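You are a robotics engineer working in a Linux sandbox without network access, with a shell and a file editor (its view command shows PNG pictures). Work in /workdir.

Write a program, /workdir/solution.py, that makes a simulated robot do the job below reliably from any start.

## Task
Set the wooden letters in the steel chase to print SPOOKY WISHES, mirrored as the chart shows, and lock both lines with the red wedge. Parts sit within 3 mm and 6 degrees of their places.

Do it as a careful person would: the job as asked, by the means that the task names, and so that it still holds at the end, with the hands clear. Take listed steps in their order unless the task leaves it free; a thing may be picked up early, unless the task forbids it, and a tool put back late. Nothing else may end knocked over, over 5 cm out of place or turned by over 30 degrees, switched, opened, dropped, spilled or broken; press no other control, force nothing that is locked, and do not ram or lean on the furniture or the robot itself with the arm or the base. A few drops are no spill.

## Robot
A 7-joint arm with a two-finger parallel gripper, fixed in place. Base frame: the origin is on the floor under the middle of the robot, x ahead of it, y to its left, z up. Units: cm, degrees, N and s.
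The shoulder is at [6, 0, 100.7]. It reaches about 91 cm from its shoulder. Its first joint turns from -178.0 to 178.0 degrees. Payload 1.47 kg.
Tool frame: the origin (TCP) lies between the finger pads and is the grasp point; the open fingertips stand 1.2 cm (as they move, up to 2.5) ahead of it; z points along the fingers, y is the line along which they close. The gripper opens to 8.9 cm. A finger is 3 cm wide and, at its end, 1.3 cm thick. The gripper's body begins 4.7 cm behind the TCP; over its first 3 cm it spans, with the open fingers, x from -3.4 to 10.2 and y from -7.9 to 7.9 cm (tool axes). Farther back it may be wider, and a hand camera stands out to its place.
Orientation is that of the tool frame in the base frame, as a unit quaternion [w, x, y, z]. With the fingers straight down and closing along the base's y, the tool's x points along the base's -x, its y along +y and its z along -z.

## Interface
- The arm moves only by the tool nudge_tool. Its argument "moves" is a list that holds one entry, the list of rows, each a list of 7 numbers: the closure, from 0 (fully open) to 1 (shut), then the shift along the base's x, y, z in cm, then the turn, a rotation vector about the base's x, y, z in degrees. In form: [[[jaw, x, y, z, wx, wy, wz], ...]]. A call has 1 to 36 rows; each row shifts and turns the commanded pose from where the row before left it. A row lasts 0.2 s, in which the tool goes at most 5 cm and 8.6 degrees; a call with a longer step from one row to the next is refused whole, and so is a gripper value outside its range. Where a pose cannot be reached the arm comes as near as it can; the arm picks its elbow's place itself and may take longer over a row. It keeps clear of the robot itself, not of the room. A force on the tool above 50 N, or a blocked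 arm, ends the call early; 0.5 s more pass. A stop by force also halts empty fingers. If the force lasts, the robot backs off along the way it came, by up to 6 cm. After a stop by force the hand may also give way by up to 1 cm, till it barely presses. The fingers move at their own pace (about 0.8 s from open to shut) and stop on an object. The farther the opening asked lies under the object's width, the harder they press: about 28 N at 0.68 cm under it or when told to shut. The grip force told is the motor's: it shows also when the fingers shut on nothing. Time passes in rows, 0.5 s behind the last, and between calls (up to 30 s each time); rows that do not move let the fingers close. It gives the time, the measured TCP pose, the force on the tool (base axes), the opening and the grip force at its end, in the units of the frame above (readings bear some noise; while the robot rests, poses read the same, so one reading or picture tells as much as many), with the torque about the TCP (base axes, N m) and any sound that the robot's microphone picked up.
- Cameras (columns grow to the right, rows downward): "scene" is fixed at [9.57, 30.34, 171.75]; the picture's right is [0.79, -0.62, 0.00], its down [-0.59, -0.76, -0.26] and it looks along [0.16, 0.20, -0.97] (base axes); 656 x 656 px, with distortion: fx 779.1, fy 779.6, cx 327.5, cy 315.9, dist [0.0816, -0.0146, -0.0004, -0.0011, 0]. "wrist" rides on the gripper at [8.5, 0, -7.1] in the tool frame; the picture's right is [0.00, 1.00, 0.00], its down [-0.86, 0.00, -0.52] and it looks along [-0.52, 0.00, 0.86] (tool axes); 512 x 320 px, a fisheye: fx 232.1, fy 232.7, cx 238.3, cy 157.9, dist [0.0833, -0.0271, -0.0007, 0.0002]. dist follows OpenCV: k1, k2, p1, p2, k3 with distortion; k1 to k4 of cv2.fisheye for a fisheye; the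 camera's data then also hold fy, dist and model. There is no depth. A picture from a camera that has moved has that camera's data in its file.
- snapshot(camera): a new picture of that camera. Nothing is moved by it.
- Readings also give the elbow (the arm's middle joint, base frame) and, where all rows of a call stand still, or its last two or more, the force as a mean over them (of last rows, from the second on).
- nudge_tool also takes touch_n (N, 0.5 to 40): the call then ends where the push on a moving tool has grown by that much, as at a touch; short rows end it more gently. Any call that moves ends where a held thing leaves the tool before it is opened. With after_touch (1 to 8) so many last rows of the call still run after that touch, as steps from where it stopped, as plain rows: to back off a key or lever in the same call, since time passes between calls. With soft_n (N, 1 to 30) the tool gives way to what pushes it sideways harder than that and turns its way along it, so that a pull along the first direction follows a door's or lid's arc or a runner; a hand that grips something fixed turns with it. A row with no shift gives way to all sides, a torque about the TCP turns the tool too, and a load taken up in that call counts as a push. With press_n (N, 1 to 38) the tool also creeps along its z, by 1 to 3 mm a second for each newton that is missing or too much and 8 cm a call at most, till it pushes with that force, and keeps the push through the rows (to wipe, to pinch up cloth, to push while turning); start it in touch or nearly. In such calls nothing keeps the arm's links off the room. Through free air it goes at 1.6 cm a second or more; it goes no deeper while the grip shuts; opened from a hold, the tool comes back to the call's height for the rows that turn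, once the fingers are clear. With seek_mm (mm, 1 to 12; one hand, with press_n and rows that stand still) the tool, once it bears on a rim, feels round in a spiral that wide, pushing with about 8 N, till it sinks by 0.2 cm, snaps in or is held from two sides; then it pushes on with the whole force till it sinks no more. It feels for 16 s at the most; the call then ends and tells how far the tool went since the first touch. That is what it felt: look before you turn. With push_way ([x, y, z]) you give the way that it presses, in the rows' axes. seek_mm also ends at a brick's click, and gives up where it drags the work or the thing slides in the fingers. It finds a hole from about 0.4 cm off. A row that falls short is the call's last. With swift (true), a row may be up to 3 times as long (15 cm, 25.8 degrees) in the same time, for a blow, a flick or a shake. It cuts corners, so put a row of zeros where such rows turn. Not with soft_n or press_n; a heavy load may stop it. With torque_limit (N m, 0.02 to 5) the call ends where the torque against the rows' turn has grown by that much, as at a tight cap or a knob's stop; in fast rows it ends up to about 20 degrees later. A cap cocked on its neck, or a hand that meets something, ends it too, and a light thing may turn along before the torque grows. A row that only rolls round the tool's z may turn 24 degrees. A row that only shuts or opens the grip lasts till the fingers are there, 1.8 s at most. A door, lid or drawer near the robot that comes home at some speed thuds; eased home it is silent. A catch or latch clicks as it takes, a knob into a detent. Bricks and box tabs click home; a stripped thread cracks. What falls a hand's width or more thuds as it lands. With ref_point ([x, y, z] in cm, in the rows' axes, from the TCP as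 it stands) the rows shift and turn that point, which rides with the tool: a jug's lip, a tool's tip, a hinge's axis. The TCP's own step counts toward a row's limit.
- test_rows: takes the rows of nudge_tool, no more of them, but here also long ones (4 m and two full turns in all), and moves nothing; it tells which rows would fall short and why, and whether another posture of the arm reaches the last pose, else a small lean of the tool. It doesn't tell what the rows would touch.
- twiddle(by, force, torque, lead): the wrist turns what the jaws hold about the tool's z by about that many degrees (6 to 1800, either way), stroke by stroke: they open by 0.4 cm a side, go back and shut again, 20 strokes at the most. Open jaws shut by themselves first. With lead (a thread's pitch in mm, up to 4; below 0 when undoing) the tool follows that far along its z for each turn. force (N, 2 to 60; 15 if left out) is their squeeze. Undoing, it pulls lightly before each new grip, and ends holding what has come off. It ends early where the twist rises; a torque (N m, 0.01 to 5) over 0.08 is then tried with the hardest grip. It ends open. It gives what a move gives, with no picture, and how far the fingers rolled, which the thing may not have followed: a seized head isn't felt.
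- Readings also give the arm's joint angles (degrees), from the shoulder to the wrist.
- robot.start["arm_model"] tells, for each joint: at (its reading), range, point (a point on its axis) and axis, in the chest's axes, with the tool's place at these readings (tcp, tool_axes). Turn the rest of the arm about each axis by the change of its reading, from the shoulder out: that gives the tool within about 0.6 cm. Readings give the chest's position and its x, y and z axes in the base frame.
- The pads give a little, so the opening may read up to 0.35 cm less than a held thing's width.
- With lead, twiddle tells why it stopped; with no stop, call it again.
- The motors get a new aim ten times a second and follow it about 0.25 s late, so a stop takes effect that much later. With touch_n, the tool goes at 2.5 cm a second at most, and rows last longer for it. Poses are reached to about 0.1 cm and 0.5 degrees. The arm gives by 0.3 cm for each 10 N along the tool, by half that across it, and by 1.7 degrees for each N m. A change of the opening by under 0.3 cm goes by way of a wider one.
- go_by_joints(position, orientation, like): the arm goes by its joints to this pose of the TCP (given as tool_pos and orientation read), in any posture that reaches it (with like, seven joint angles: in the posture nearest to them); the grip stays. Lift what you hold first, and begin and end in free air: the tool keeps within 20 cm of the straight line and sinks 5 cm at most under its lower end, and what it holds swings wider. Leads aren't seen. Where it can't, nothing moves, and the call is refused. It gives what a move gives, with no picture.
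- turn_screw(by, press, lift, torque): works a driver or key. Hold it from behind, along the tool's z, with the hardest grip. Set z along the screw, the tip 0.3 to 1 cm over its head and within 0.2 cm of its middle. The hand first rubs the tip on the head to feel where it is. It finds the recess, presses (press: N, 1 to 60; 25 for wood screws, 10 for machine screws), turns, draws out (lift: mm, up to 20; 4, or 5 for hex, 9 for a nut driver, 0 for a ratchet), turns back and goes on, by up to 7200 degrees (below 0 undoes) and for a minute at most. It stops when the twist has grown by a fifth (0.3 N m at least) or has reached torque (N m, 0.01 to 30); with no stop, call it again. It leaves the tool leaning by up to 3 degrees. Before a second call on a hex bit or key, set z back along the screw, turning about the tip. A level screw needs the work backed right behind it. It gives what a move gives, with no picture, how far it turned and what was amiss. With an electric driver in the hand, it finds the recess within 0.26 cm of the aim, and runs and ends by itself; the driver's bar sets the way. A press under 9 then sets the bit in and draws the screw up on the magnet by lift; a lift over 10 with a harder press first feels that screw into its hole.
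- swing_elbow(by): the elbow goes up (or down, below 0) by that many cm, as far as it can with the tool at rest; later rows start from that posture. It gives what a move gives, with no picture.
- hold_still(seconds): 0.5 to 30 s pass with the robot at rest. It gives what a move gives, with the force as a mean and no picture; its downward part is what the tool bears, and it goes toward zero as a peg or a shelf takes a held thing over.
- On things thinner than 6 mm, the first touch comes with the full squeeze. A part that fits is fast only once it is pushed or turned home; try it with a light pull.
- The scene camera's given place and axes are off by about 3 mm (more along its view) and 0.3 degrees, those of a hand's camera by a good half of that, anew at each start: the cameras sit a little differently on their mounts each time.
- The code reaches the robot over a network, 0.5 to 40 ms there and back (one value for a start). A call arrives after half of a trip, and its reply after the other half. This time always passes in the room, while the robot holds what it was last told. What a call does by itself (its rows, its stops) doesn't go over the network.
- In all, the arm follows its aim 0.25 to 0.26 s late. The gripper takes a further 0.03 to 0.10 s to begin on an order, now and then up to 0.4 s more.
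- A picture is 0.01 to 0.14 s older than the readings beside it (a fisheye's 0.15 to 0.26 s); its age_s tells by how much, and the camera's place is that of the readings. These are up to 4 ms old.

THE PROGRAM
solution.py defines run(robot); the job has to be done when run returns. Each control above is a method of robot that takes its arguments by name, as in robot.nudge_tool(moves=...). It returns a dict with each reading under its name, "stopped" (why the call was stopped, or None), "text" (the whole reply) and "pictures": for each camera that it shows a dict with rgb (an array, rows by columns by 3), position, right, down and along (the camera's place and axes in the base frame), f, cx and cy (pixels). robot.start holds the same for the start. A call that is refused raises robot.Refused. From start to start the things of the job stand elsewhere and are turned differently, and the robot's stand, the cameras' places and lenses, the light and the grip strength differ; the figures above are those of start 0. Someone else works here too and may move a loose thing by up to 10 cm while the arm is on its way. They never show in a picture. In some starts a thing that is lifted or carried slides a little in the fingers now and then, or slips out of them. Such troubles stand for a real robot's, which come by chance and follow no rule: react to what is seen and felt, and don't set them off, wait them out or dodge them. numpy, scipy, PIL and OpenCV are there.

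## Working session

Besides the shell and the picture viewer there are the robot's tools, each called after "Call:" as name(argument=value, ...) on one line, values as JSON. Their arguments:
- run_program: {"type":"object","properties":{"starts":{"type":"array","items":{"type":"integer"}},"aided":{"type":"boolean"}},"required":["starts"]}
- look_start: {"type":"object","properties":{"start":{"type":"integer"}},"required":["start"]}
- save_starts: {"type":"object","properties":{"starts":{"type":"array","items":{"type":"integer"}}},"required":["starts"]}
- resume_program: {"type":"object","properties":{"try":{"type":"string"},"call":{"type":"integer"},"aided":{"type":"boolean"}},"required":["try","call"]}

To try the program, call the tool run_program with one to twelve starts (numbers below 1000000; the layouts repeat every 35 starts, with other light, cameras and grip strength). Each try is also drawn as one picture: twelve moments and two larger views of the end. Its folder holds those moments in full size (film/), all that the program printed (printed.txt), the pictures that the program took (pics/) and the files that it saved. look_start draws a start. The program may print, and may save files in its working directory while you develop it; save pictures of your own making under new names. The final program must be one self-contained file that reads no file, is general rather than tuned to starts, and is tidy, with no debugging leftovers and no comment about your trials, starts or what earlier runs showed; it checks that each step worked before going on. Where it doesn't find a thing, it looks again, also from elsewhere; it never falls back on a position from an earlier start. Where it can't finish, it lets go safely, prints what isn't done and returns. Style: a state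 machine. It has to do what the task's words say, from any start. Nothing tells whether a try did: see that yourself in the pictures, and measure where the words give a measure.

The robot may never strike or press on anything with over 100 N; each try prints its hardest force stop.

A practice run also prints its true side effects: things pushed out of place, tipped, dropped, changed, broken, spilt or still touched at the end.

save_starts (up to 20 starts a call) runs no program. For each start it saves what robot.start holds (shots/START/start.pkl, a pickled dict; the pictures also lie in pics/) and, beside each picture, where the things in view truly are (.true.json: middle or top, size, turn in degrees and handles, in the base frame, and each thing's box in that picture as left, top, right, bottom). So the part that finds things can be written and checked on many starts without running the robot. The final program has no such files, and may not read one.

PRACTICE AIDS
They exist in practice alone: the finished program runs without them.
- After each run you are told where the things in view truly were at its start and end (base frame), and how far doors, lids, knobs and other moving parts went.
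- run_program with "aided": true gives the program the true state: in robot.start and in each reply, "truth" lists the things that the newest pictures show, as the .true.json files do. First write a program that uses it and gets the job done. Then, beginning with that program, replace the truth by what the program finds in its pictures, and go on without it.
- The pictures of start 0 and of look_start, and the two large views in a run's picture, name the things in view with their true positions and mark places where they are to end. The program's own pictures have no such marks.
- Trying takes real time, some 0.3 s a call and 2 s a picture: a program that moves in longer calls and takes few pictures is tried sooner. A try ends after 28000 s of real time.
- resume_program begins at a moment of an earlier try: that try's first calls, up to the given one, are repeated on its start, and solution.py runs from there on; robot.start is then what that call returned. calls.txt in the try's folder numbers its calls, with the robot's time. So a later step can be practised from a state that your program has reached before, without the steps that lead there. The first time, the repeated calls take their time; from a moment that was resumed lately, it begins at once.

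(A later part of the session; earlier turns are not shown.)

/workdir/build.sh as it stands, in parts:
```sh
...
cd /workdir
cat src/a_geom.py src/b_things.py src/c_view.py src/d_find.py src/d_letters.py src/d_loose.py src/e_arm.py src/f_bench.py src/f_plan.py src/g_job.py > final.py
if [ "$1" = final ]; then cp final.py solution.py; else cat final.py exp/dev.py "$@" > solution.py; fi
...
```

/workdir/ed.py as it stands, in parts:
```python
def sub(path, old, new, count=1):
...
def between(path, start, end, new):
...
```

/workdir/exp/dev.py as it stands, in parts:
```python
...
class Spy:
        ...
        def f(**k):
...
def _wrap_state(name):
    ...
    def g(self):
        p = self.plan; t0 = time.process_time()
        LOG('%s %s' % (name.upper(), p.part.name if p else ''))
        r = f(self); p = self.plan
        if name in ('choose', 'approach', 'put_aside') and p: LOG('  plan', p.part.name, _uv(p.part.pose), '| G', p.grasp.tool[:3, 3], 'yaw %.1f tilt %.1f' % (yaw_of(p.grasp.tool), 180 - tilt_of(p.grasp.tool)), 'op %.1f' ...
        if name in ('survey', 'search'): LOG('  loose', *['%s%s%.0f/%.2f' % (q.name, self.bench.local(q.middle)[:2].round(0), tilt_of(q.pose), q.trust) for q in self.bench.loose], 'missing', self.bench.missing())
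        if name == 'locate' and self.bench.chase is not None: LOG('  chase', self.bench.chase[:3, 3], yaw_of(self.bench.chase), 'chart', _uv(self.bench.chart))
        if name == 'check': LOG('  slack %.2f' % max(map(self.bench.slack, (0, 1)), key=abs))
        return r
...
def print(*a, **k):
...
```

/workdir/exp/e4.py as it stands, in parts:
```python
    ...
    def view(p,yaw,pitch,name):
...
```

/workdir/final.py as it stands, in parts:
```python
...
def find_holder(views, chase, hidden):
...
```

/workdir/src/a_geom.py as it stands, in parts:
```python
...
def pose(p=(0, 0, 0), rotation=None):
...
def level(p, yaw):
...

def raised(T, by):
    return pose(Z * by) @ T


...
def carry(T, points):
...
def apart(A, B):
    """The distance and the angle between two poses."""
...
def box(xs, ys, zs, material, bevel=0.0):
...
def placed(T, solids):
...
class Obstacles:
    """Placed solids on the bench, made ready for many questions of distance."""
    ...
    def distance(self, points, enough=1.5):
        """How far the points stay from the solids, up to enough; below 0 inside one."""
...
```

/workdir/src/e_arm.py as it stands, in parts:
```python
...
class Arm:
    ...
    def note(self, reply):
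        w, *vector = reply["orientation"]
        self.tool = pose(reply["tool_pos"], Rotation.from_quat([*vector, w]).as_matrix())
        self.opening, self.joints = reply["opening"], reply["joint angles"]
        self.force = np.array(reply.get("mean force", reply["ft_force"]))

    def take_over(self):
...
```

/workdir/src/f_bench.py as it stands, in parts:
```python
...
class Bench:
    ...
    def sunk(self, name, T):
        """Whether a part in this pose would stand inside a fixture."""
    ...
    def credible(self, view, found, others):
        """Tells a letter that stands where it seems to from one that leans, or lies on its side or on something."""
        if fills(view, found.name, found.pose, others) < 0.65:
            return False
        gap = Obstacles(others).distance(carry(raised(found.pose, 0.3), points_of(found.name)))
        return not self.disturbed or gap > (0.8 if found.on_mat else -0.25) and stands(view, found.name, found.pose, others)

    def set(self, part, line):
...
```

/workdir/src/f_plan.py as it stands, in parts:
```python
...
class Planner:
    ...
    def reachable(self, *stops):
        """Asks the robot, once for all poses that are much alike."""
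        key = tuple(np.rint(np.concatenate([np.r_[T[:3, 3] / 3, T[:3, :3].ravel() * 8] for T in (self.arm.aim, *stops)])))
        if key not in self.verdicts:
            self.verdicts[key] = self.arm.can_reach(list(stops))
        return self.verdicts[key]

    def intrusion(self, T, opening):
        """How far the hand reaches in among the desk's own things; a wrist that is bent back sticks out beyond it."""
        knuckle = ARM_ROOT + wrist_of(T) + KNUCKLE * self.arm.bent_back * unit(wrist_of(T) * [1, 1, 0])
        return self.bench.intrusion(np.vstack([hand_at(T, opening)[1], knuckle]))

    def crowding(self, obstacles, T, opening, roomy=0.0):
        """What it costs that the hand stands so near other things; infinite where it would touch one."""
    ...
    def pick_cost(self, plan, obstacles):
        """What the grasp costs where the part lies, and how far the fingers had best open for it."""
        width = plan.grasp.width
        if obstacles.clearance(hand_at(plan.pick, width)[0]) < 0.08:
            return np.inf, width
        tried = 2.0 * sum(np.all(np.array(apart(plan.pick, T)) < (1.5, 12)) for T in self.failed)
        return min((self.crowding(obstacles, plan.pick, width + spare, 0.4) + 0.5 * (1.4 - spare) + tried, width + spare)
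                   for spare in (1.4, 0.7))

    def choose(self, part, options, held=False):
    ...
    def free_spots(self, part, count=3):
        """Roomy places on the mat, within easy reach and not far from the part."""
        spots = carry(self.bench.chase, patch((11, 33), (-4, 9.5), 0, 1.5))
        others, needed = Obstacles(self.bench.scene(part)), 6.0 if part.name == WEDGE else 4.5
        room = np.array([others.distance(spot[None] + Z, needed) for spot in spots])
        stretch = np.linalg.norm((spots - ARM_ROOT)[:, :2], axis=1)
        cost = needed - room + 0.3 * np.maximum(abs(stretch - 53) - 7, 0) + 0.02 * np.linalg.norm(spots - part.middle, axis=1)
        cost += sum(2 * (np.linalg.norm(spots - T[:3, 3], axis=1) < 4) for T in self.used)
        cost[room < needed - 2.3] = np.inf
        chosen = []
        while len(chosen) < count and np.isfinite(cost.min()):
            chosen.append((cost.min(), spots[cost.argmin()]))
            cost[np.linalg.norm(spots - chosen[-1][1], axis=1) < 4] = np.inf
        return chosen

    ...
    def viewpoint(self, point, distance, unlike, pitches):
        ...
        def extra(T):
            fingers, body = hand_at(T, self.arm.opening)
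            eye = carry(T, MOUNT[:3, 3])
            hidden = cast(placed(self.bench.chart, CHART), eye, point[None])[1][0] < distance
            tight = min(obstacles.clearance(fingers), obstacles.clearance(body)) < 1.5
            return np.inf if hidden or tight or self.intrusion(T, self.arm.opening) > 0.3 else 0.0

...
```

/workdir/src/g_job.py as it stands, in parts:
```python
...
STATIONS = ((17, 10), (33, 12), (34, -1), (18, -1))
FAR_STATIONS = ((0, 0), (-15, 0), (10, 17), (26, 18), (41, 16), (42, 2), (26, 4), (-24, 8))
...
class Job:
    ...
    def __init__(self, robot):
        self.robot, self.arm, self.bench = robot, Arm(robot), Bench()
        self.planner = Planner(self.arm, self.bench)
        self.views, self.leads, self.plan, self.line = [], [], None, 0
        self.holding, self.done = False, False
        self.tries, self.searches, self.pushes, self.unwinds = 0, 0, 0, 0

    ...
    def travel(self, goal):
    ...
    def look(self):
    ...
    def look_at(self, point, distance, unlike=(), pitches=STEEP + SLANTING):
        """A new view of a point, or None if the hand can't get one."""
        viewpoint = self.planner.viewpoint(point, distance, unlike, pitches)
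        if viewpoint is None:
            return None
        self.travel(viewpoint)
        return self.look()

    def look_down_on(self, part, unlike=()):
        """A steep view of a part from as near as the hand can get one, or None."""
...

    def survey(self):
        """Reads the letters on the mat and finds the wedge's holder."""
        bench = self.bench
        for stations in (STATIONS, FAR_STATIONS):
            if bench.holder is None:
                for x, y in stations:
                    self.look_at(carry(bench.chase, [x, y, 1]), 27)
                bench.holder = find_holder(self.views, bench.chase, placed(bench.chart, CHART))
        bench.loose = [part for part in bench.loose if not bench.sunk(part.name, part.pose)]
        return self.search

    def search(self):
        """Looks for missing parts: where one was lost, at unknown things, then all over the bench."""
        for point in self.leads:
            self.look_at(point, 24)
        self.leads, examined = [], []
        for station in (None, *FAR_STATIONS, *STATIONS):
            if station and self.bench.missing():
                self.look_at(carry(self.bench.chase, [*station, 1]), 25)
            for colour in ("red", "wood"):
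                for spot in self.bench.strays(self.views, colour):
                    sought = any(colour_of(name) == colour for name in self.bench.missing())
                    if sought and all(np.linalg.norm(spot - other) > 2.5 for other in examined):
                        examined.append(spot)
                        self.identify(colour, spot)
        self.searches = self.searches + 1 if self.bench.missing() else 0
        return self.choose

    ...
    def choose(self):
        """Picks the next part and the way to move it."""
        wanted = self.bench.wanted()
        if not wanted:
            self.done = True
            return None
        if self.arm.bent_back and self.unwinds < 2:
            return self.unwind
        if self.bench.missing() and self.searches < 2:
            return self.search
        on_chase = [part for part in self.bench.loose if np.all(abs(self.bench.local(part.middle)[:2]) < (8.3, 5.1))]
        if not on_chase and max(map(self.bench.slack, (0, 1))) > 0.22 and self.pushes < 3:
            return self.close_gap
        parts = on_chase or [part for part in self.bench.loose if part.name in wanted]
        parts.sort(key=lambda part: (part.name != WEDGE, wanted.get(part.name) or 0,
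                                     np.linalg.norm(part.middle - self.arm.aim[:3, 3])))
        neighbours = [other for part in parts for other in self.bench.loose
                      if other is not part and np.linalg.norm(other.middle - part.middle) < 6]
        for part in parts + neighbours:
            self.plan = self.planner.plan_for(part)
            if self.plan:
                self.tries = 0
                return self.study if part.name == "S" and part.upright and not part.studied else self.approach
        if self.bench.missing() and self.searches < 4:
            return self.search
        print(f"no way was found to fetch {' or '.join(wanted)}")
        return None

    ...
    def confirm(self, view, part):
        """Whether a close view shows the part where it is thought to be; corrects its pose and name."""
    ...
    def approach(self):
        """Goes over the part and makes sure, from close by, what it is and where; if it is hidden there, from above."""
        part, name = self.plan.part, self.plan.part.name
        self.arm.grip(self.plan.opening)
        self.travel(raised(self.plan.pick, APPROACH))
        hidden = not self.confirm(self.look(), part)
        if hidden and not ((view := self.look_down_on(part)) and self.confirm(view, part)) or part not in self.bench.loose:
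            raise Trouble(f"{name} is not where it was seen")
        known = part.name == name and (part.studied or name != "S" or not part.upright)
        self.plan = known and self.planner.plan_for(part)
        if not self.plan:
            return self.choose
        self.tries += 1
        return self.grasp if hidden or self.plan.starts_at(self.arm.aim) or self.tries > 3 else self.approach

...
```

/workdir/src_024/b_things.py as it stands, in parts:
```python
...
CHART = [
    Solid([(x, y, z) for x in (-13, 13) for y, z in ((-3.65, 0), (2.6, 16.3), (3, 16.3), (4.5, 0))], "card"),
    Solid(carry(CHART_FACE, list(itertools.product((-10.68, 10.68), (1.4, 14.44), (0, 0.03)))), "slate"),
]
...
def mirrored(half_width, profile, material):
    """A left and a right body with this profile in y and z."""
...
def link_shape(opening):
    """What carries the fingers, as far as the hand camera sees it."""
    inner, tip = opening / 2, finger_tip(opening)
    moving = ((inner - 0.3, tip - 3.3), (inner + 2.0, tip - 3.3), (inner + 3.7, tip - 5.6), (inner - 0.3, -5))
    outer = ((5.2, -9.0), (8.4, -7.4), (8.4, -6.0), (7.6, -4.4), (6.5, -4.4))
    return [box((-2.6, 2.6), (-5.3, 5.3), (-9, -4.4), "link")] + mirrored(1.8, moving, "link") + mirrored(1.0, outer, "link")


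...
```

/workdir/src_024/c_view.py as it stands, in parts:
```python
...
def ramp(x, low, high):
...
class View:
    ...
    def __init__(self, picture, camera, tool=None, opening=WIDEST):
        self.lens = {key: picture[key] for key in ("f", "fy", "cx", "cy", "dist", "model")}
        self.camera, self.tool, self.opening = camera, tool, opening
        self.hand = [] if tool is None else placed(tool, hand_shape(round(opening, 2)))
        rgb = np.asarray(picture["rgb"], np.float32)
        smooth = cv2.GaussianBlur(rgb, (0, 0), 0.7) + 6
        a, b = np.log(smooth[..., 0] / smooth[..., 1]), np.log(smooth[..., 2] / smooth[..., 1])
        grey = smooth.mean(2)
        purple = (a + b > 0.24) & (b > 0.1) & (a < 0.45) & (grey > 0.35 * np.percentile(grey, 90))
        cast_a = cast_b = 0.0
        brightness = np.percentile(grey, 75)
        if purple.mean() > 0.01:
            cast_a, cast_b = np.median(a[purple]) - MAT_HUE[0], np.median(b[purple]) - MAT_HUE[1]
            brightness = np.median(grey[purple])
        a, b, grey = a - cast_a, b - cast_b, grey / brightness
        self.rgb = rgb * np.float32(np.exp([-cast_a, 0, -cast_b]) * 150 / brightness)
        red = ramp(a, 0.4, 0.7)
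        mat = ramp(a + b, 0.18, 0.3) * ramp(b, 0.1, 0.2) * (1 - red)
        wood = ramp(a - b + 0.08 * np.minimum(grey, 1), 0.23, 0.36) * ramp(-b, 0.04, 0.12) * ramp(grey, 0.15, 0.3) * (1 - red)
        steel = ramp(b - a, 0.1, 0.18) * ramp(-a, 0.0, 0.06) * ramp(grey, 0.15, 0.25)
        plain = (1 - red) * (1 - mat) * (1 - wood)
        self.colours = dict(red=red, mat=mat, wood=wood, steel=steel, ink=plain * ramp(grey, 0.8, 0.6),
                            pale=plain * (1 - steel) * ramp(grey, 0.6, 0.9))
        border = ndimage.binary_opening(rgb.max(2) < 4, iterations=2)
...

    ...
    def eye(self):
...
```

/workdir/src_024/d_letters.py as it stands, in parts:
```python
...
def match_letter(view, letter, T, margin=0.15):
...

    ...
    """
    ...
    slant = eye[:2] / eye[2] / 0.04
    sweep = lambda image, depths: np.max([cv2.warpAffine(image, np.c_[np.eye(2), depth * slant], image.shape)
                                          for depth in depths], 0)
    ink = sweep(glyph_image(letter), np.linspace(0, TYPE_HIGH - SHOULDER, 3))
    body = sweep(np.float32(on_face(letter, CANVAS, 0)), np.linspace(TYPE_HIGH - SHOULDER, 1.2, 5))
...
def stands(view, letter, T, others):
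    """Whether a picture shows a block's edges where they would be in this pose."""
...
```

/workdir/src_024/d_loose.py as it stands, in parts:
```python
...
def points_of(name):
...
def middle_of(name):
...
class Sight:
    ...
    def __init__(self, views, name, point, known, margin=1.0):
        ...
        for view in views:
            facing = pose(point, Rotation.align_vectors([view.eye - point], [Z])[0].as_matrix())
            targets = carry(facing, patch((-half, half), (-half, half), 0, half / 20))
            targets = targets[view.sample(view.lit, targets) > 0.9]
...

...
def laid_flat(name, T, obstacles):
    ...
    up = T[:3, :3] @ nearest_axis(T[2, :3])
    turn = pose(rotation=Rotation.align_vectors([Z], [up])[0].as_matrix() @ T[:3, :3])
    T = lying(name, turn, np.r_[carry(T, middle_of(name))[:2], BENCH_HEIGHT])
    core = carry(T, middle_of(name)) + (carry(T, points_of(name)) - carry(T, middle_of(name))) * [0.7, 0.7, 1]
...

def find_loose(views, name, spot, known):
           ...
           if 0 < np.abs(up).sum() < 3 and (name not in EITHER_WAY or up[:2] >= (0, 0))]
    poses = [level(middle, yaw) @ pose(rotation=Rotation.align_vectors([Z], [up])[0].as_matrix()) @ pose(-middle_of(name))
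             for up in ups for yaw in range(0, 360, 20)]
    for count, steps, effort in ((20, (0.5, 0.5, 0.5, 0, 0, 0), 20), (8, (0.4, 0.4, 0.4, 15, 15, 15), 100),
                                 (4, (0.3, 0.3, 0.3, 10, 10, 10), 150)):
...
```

```bash
cd /workdir && python - <<'E'
from ed import *
sub('b_things.py','''    return [box((-2.6, 2.6), (-5.3, 5.3), (-9, -4.4), "link")] + mirrored(1.8, moving, "link") + mirrored(1.0, outer, "link")
''','''    body = box((-2.6, 2.6), (-5.3, 5.3), (-9, -4.4), "link")
    return [body] + mirrored(1.8, moving, "link") + mirrored(1.0, outer, "link")
''')
sub('c_view.py','''        wood = ramp(a - b + 0.08 * np.minimum(grey, 1), 0.23, 0.36) * ramp(-b, 0.04, 0.12) * ramp(grey, 0.15, 0.3) * (1 - red)
''','''        warm = ramp(a - b + 0.08 * np.minimum(grey, 1), 0.23, 0.36) * ramp(-b, 0.04, 0.12)
        wood = warm * ramp(grey, 0.15, 0.3) * (1 - red)
''')
sub('a_geom.py','''def raised(T, by):''','''def turning(start, end):
    """The shortest turn that takes one direction to another, as a pose."""
    return pose(rotation=Rotation.align_vectors([end], [start])[0].as_matrix())


def raised(T, by):''')
sub('d_loose.py','''    poses = [level(middle, yaw) @ pose(rotation=Rotation.align_vectors([Z], [up])[0].as_matrix()) @ pose(-middle_of(name))
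             for up in ups for yaw in range(0, 360, 20)]
''','''    poses = [level(middle, yaw) @ turning(up, Z) @ pose(-middle_of(name)) for up in ups for yaw in range(0, 360, 20)]
''')
sub('d_loose.py','''            facing = pose(point, Rotation.align_vectors([view.eye - point], [Z])[0].as_matrix())
''','''            facing = pose(point) @ turning(Z, view.eye - point)
''')
sub('d_loose.py','''    turn = pose(rotation=Rotation.align_vectors([Z], [up])[0].as_matrix() @ T[:3, :3])
''','''    turn = turning(up, Z) @ pose(rotation=T[:3, :3])
''')
sub('d_letters.py','''    sweep = lambda image, depths: np.max([cv2.warpAffine(image, np.c_[np.eye(2), depth * slant], image.shape)
                                          for depth in depths], 0)
''','''
    def sweep(image, depths):
        return np.max([cv2.warpAffine(image, np.c_[np.eye(2), depth * slant], image.shape) for depth in depths], 0)

''')
sub('e_arm.py','''        self.force = np.array(reply.get("mean force", reply["ft_force"]))
''','')
sub('f_bench.py','''        gap = Obstacles(others).distance(carry(raised(found.pose, 0.3), points_of(found.name)))
        return not self.disturbed or gap > (0.8 if found.on_mat else -0.25) and stands(view, found.name, found.pose, others)
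''','''        if not self.disturbed:
            return True
        gap = Obstacles(others).distance(carry(raised(found.pose, 0.3), points_of(found.name)))
        return gap > (0.8 if found.on_mat else -0.25) and stands(view, found.name, found.pose, others)
''')
sub('f_plan.py','''        key = tuple(np.rint(np.concatenate([np.r_[T[:3, 3] / 3, T[:3, :3].ravel() * 8] for T in (self.arm.aim, *stops)])))
''','''        key = tuple(np.rint(np.array([self.arm.aim, *stops]) * [8, 8, 8, 1 / 3]).ravel())
''')
sub('f_plan.py','''        tried = 2.0 * sum(np.all(np.array(apart(plan.pick, T)) < (1.5, 12)) for T in self.failed)
        return min((self.crowding(obstacles, plan.pick, width + spare, 0.4) + 0.5 * (1.4 - spare) + tried, width + spare)
                   for spare in (1.4, 0.7))
''','''        cost, opening = min((self.crowding(obstacles, plan.pick, width + spare, 0.4) + narrow, width + spare)
                            for spare, narrow in ((1.4, 0.0), (0.7, 0.35)))
        return cost + self.mistrust(plan.pick), opening
''')
sub('f_plan.py','''    def intrusion(self, T, opening):''','''    def mistrust(self, T):
        """What it costs that much the same tool pose has gone wrong before."""
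        return 2.0 * sum(np.all(np.array(apart(T, other)) < (1.5, 12)) for other in self.failed)

    def intrusion(self, T, opening):''')
sub('f_plan.py','''        cost = needed - room + 0.3 * np.maximum(abs(stretch - 53) - 7, 0) + 0.02 * np.linalg.norm(spots - part.middle, axis=1)
''','''        way = np.linalg.norm(spots - part.middle, axis=1)
        cost = needed - room + 0.3 * np.maximum(abs(stretch - 53) - 7, 0) + 0.02 * way
''')
sub('f_plan.py','self.intrusion(T, self.arm.opening) > 0.3 else 0.0','self.intrusion(T, self.arm.opening) > 0.3 else self.mistrust(T)')
sub('g_job.py','''        hidden = not self.confirm(self.look(), part)
        if hidden and not ((view := self.look_down_on(part)) and self.confirm(view, part)) or part not in self.bench.loose:
''','''        hidden = not self.confirm(self.look(), part)
        seen = not hidden or (view := self.look_down_on(part)) and self.confirm(view, part)
        if not seen or part not in self.bench.loose:
''')
sub('g_job.py','''        self.travel(viewpoint)
        return self.look()
''','''        self.planner.failed.append(viewpoint)  # till the hand has got there
        self.travel(viewpoint)
        self.planner.failed.pop()
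        return self.look()
''')
between('g_job.py','    def survey(self):','    def search(self):','''    def survey(self):
        """Reads the letters on the mat and finds the wedge's holder; a second time, from more places."""
        bench = self.bench
        self.surveys += 1
        for x, y in STATIONS if self.surveys == 1 else FAR_STATIONS + STATIONS:
            self.look_at(carry(bench.chase, [x, y, 1]), 27)
        bench.holder = find_holder(self.views, bench.chase, placed(bench.chart, CHART))
        bench.loose = [part for part in bench.loose if not bench.sunk(part.name, part.pose)]
        return self.choose

''')
sub('g_job.py','''        if self.arm.bent_back and self.unwinds < 2:
''','''        if self.bench.holder is None and self.surveys < 2:
            return self.survey
        if self.arm.bent_back and self.unwinds < 2:
''')
sub('g_job.py','self.tries, self.searches, self.pushes, self.unwinds = 0, 0, 0, 0','self.tries = self.surveys = self.searches = self.pushes = self.unwinds = 0')
sub('/workdir/exp/dev.py','''        r = f(self); p = self.plan
''','''        try: r = f(self)
        except (Trouble, self.robot.Refused): raise
        except Exception: print('CRASH', traceback.format_exc()[-500:]); raise
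        p = self.plan
''')
E
./build.sh; awk 'length>120{print FILENAME":"FNR": "length": "$0}' src/*.py; timeout 300 python t3.py 1 20; cat exp/drops.py
```

```text
1966 final.py
1 S|10, P|0, O|0, O|0, K|0, Y|10, W|0, I|0, S|30, H|0, E|0, S|20, w|0
20 S|30, P|0, Ox20, O|0, Kx0, Y|-10, W|0, I|30, S|0, H|0, E|0, S|0, w>mat|60, w|-10

# ---- practice only: let go of the part on purpose part-way along a carry
_rng = np.random.default_rng(); _drops = [0]; _bring = Job.bring; _dropped = set()
def _bring2(self):
    p = self.plan
    if p.final and _drops[0] < DROPS and id(p.part) not in _dropped and _rng.random() < CHANCE and not p.part.handled:
        goal = raised(p.goal @ p.grasp.tool, HOVER); stops = self.planner.route(goal, p.part, p.grasp)
        poses = [T for A, B in zip((self.arm.aim, *stops), stops) if max(apart(A, B)) > 0.01 for T in leg(A, B, 4.0) + [B]]
        k = int(len(poses) * _rng.uniform(0.1, 1.0) ** 0.6); _drops[0] += 1
        if not self.arm.follow(poses[:max(k - 2, 0)]): raise Trouble("real stop")
        rest = poses[max(k - 2, 0):k + 2]
        rows = self.arm.rows(rest)
        for r in rows[1:]: r[0] = 1 - (p.grasp.width + 0.7) / WIDEST
        self.arm.jaw = rows[-1][0]; self.arm.note(self.robot.nudge_tool(moves=[rows])); self.arm.take_over()
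        LOG('PRINT DROP', _uv(self.arm.tool)[:22])
        raise Trouble('x')
    return _bring(self)
_bring2.__name__ = 'bring'; Job.bring = _bring2
DROPS, CHANCE = 4, 0.3
```

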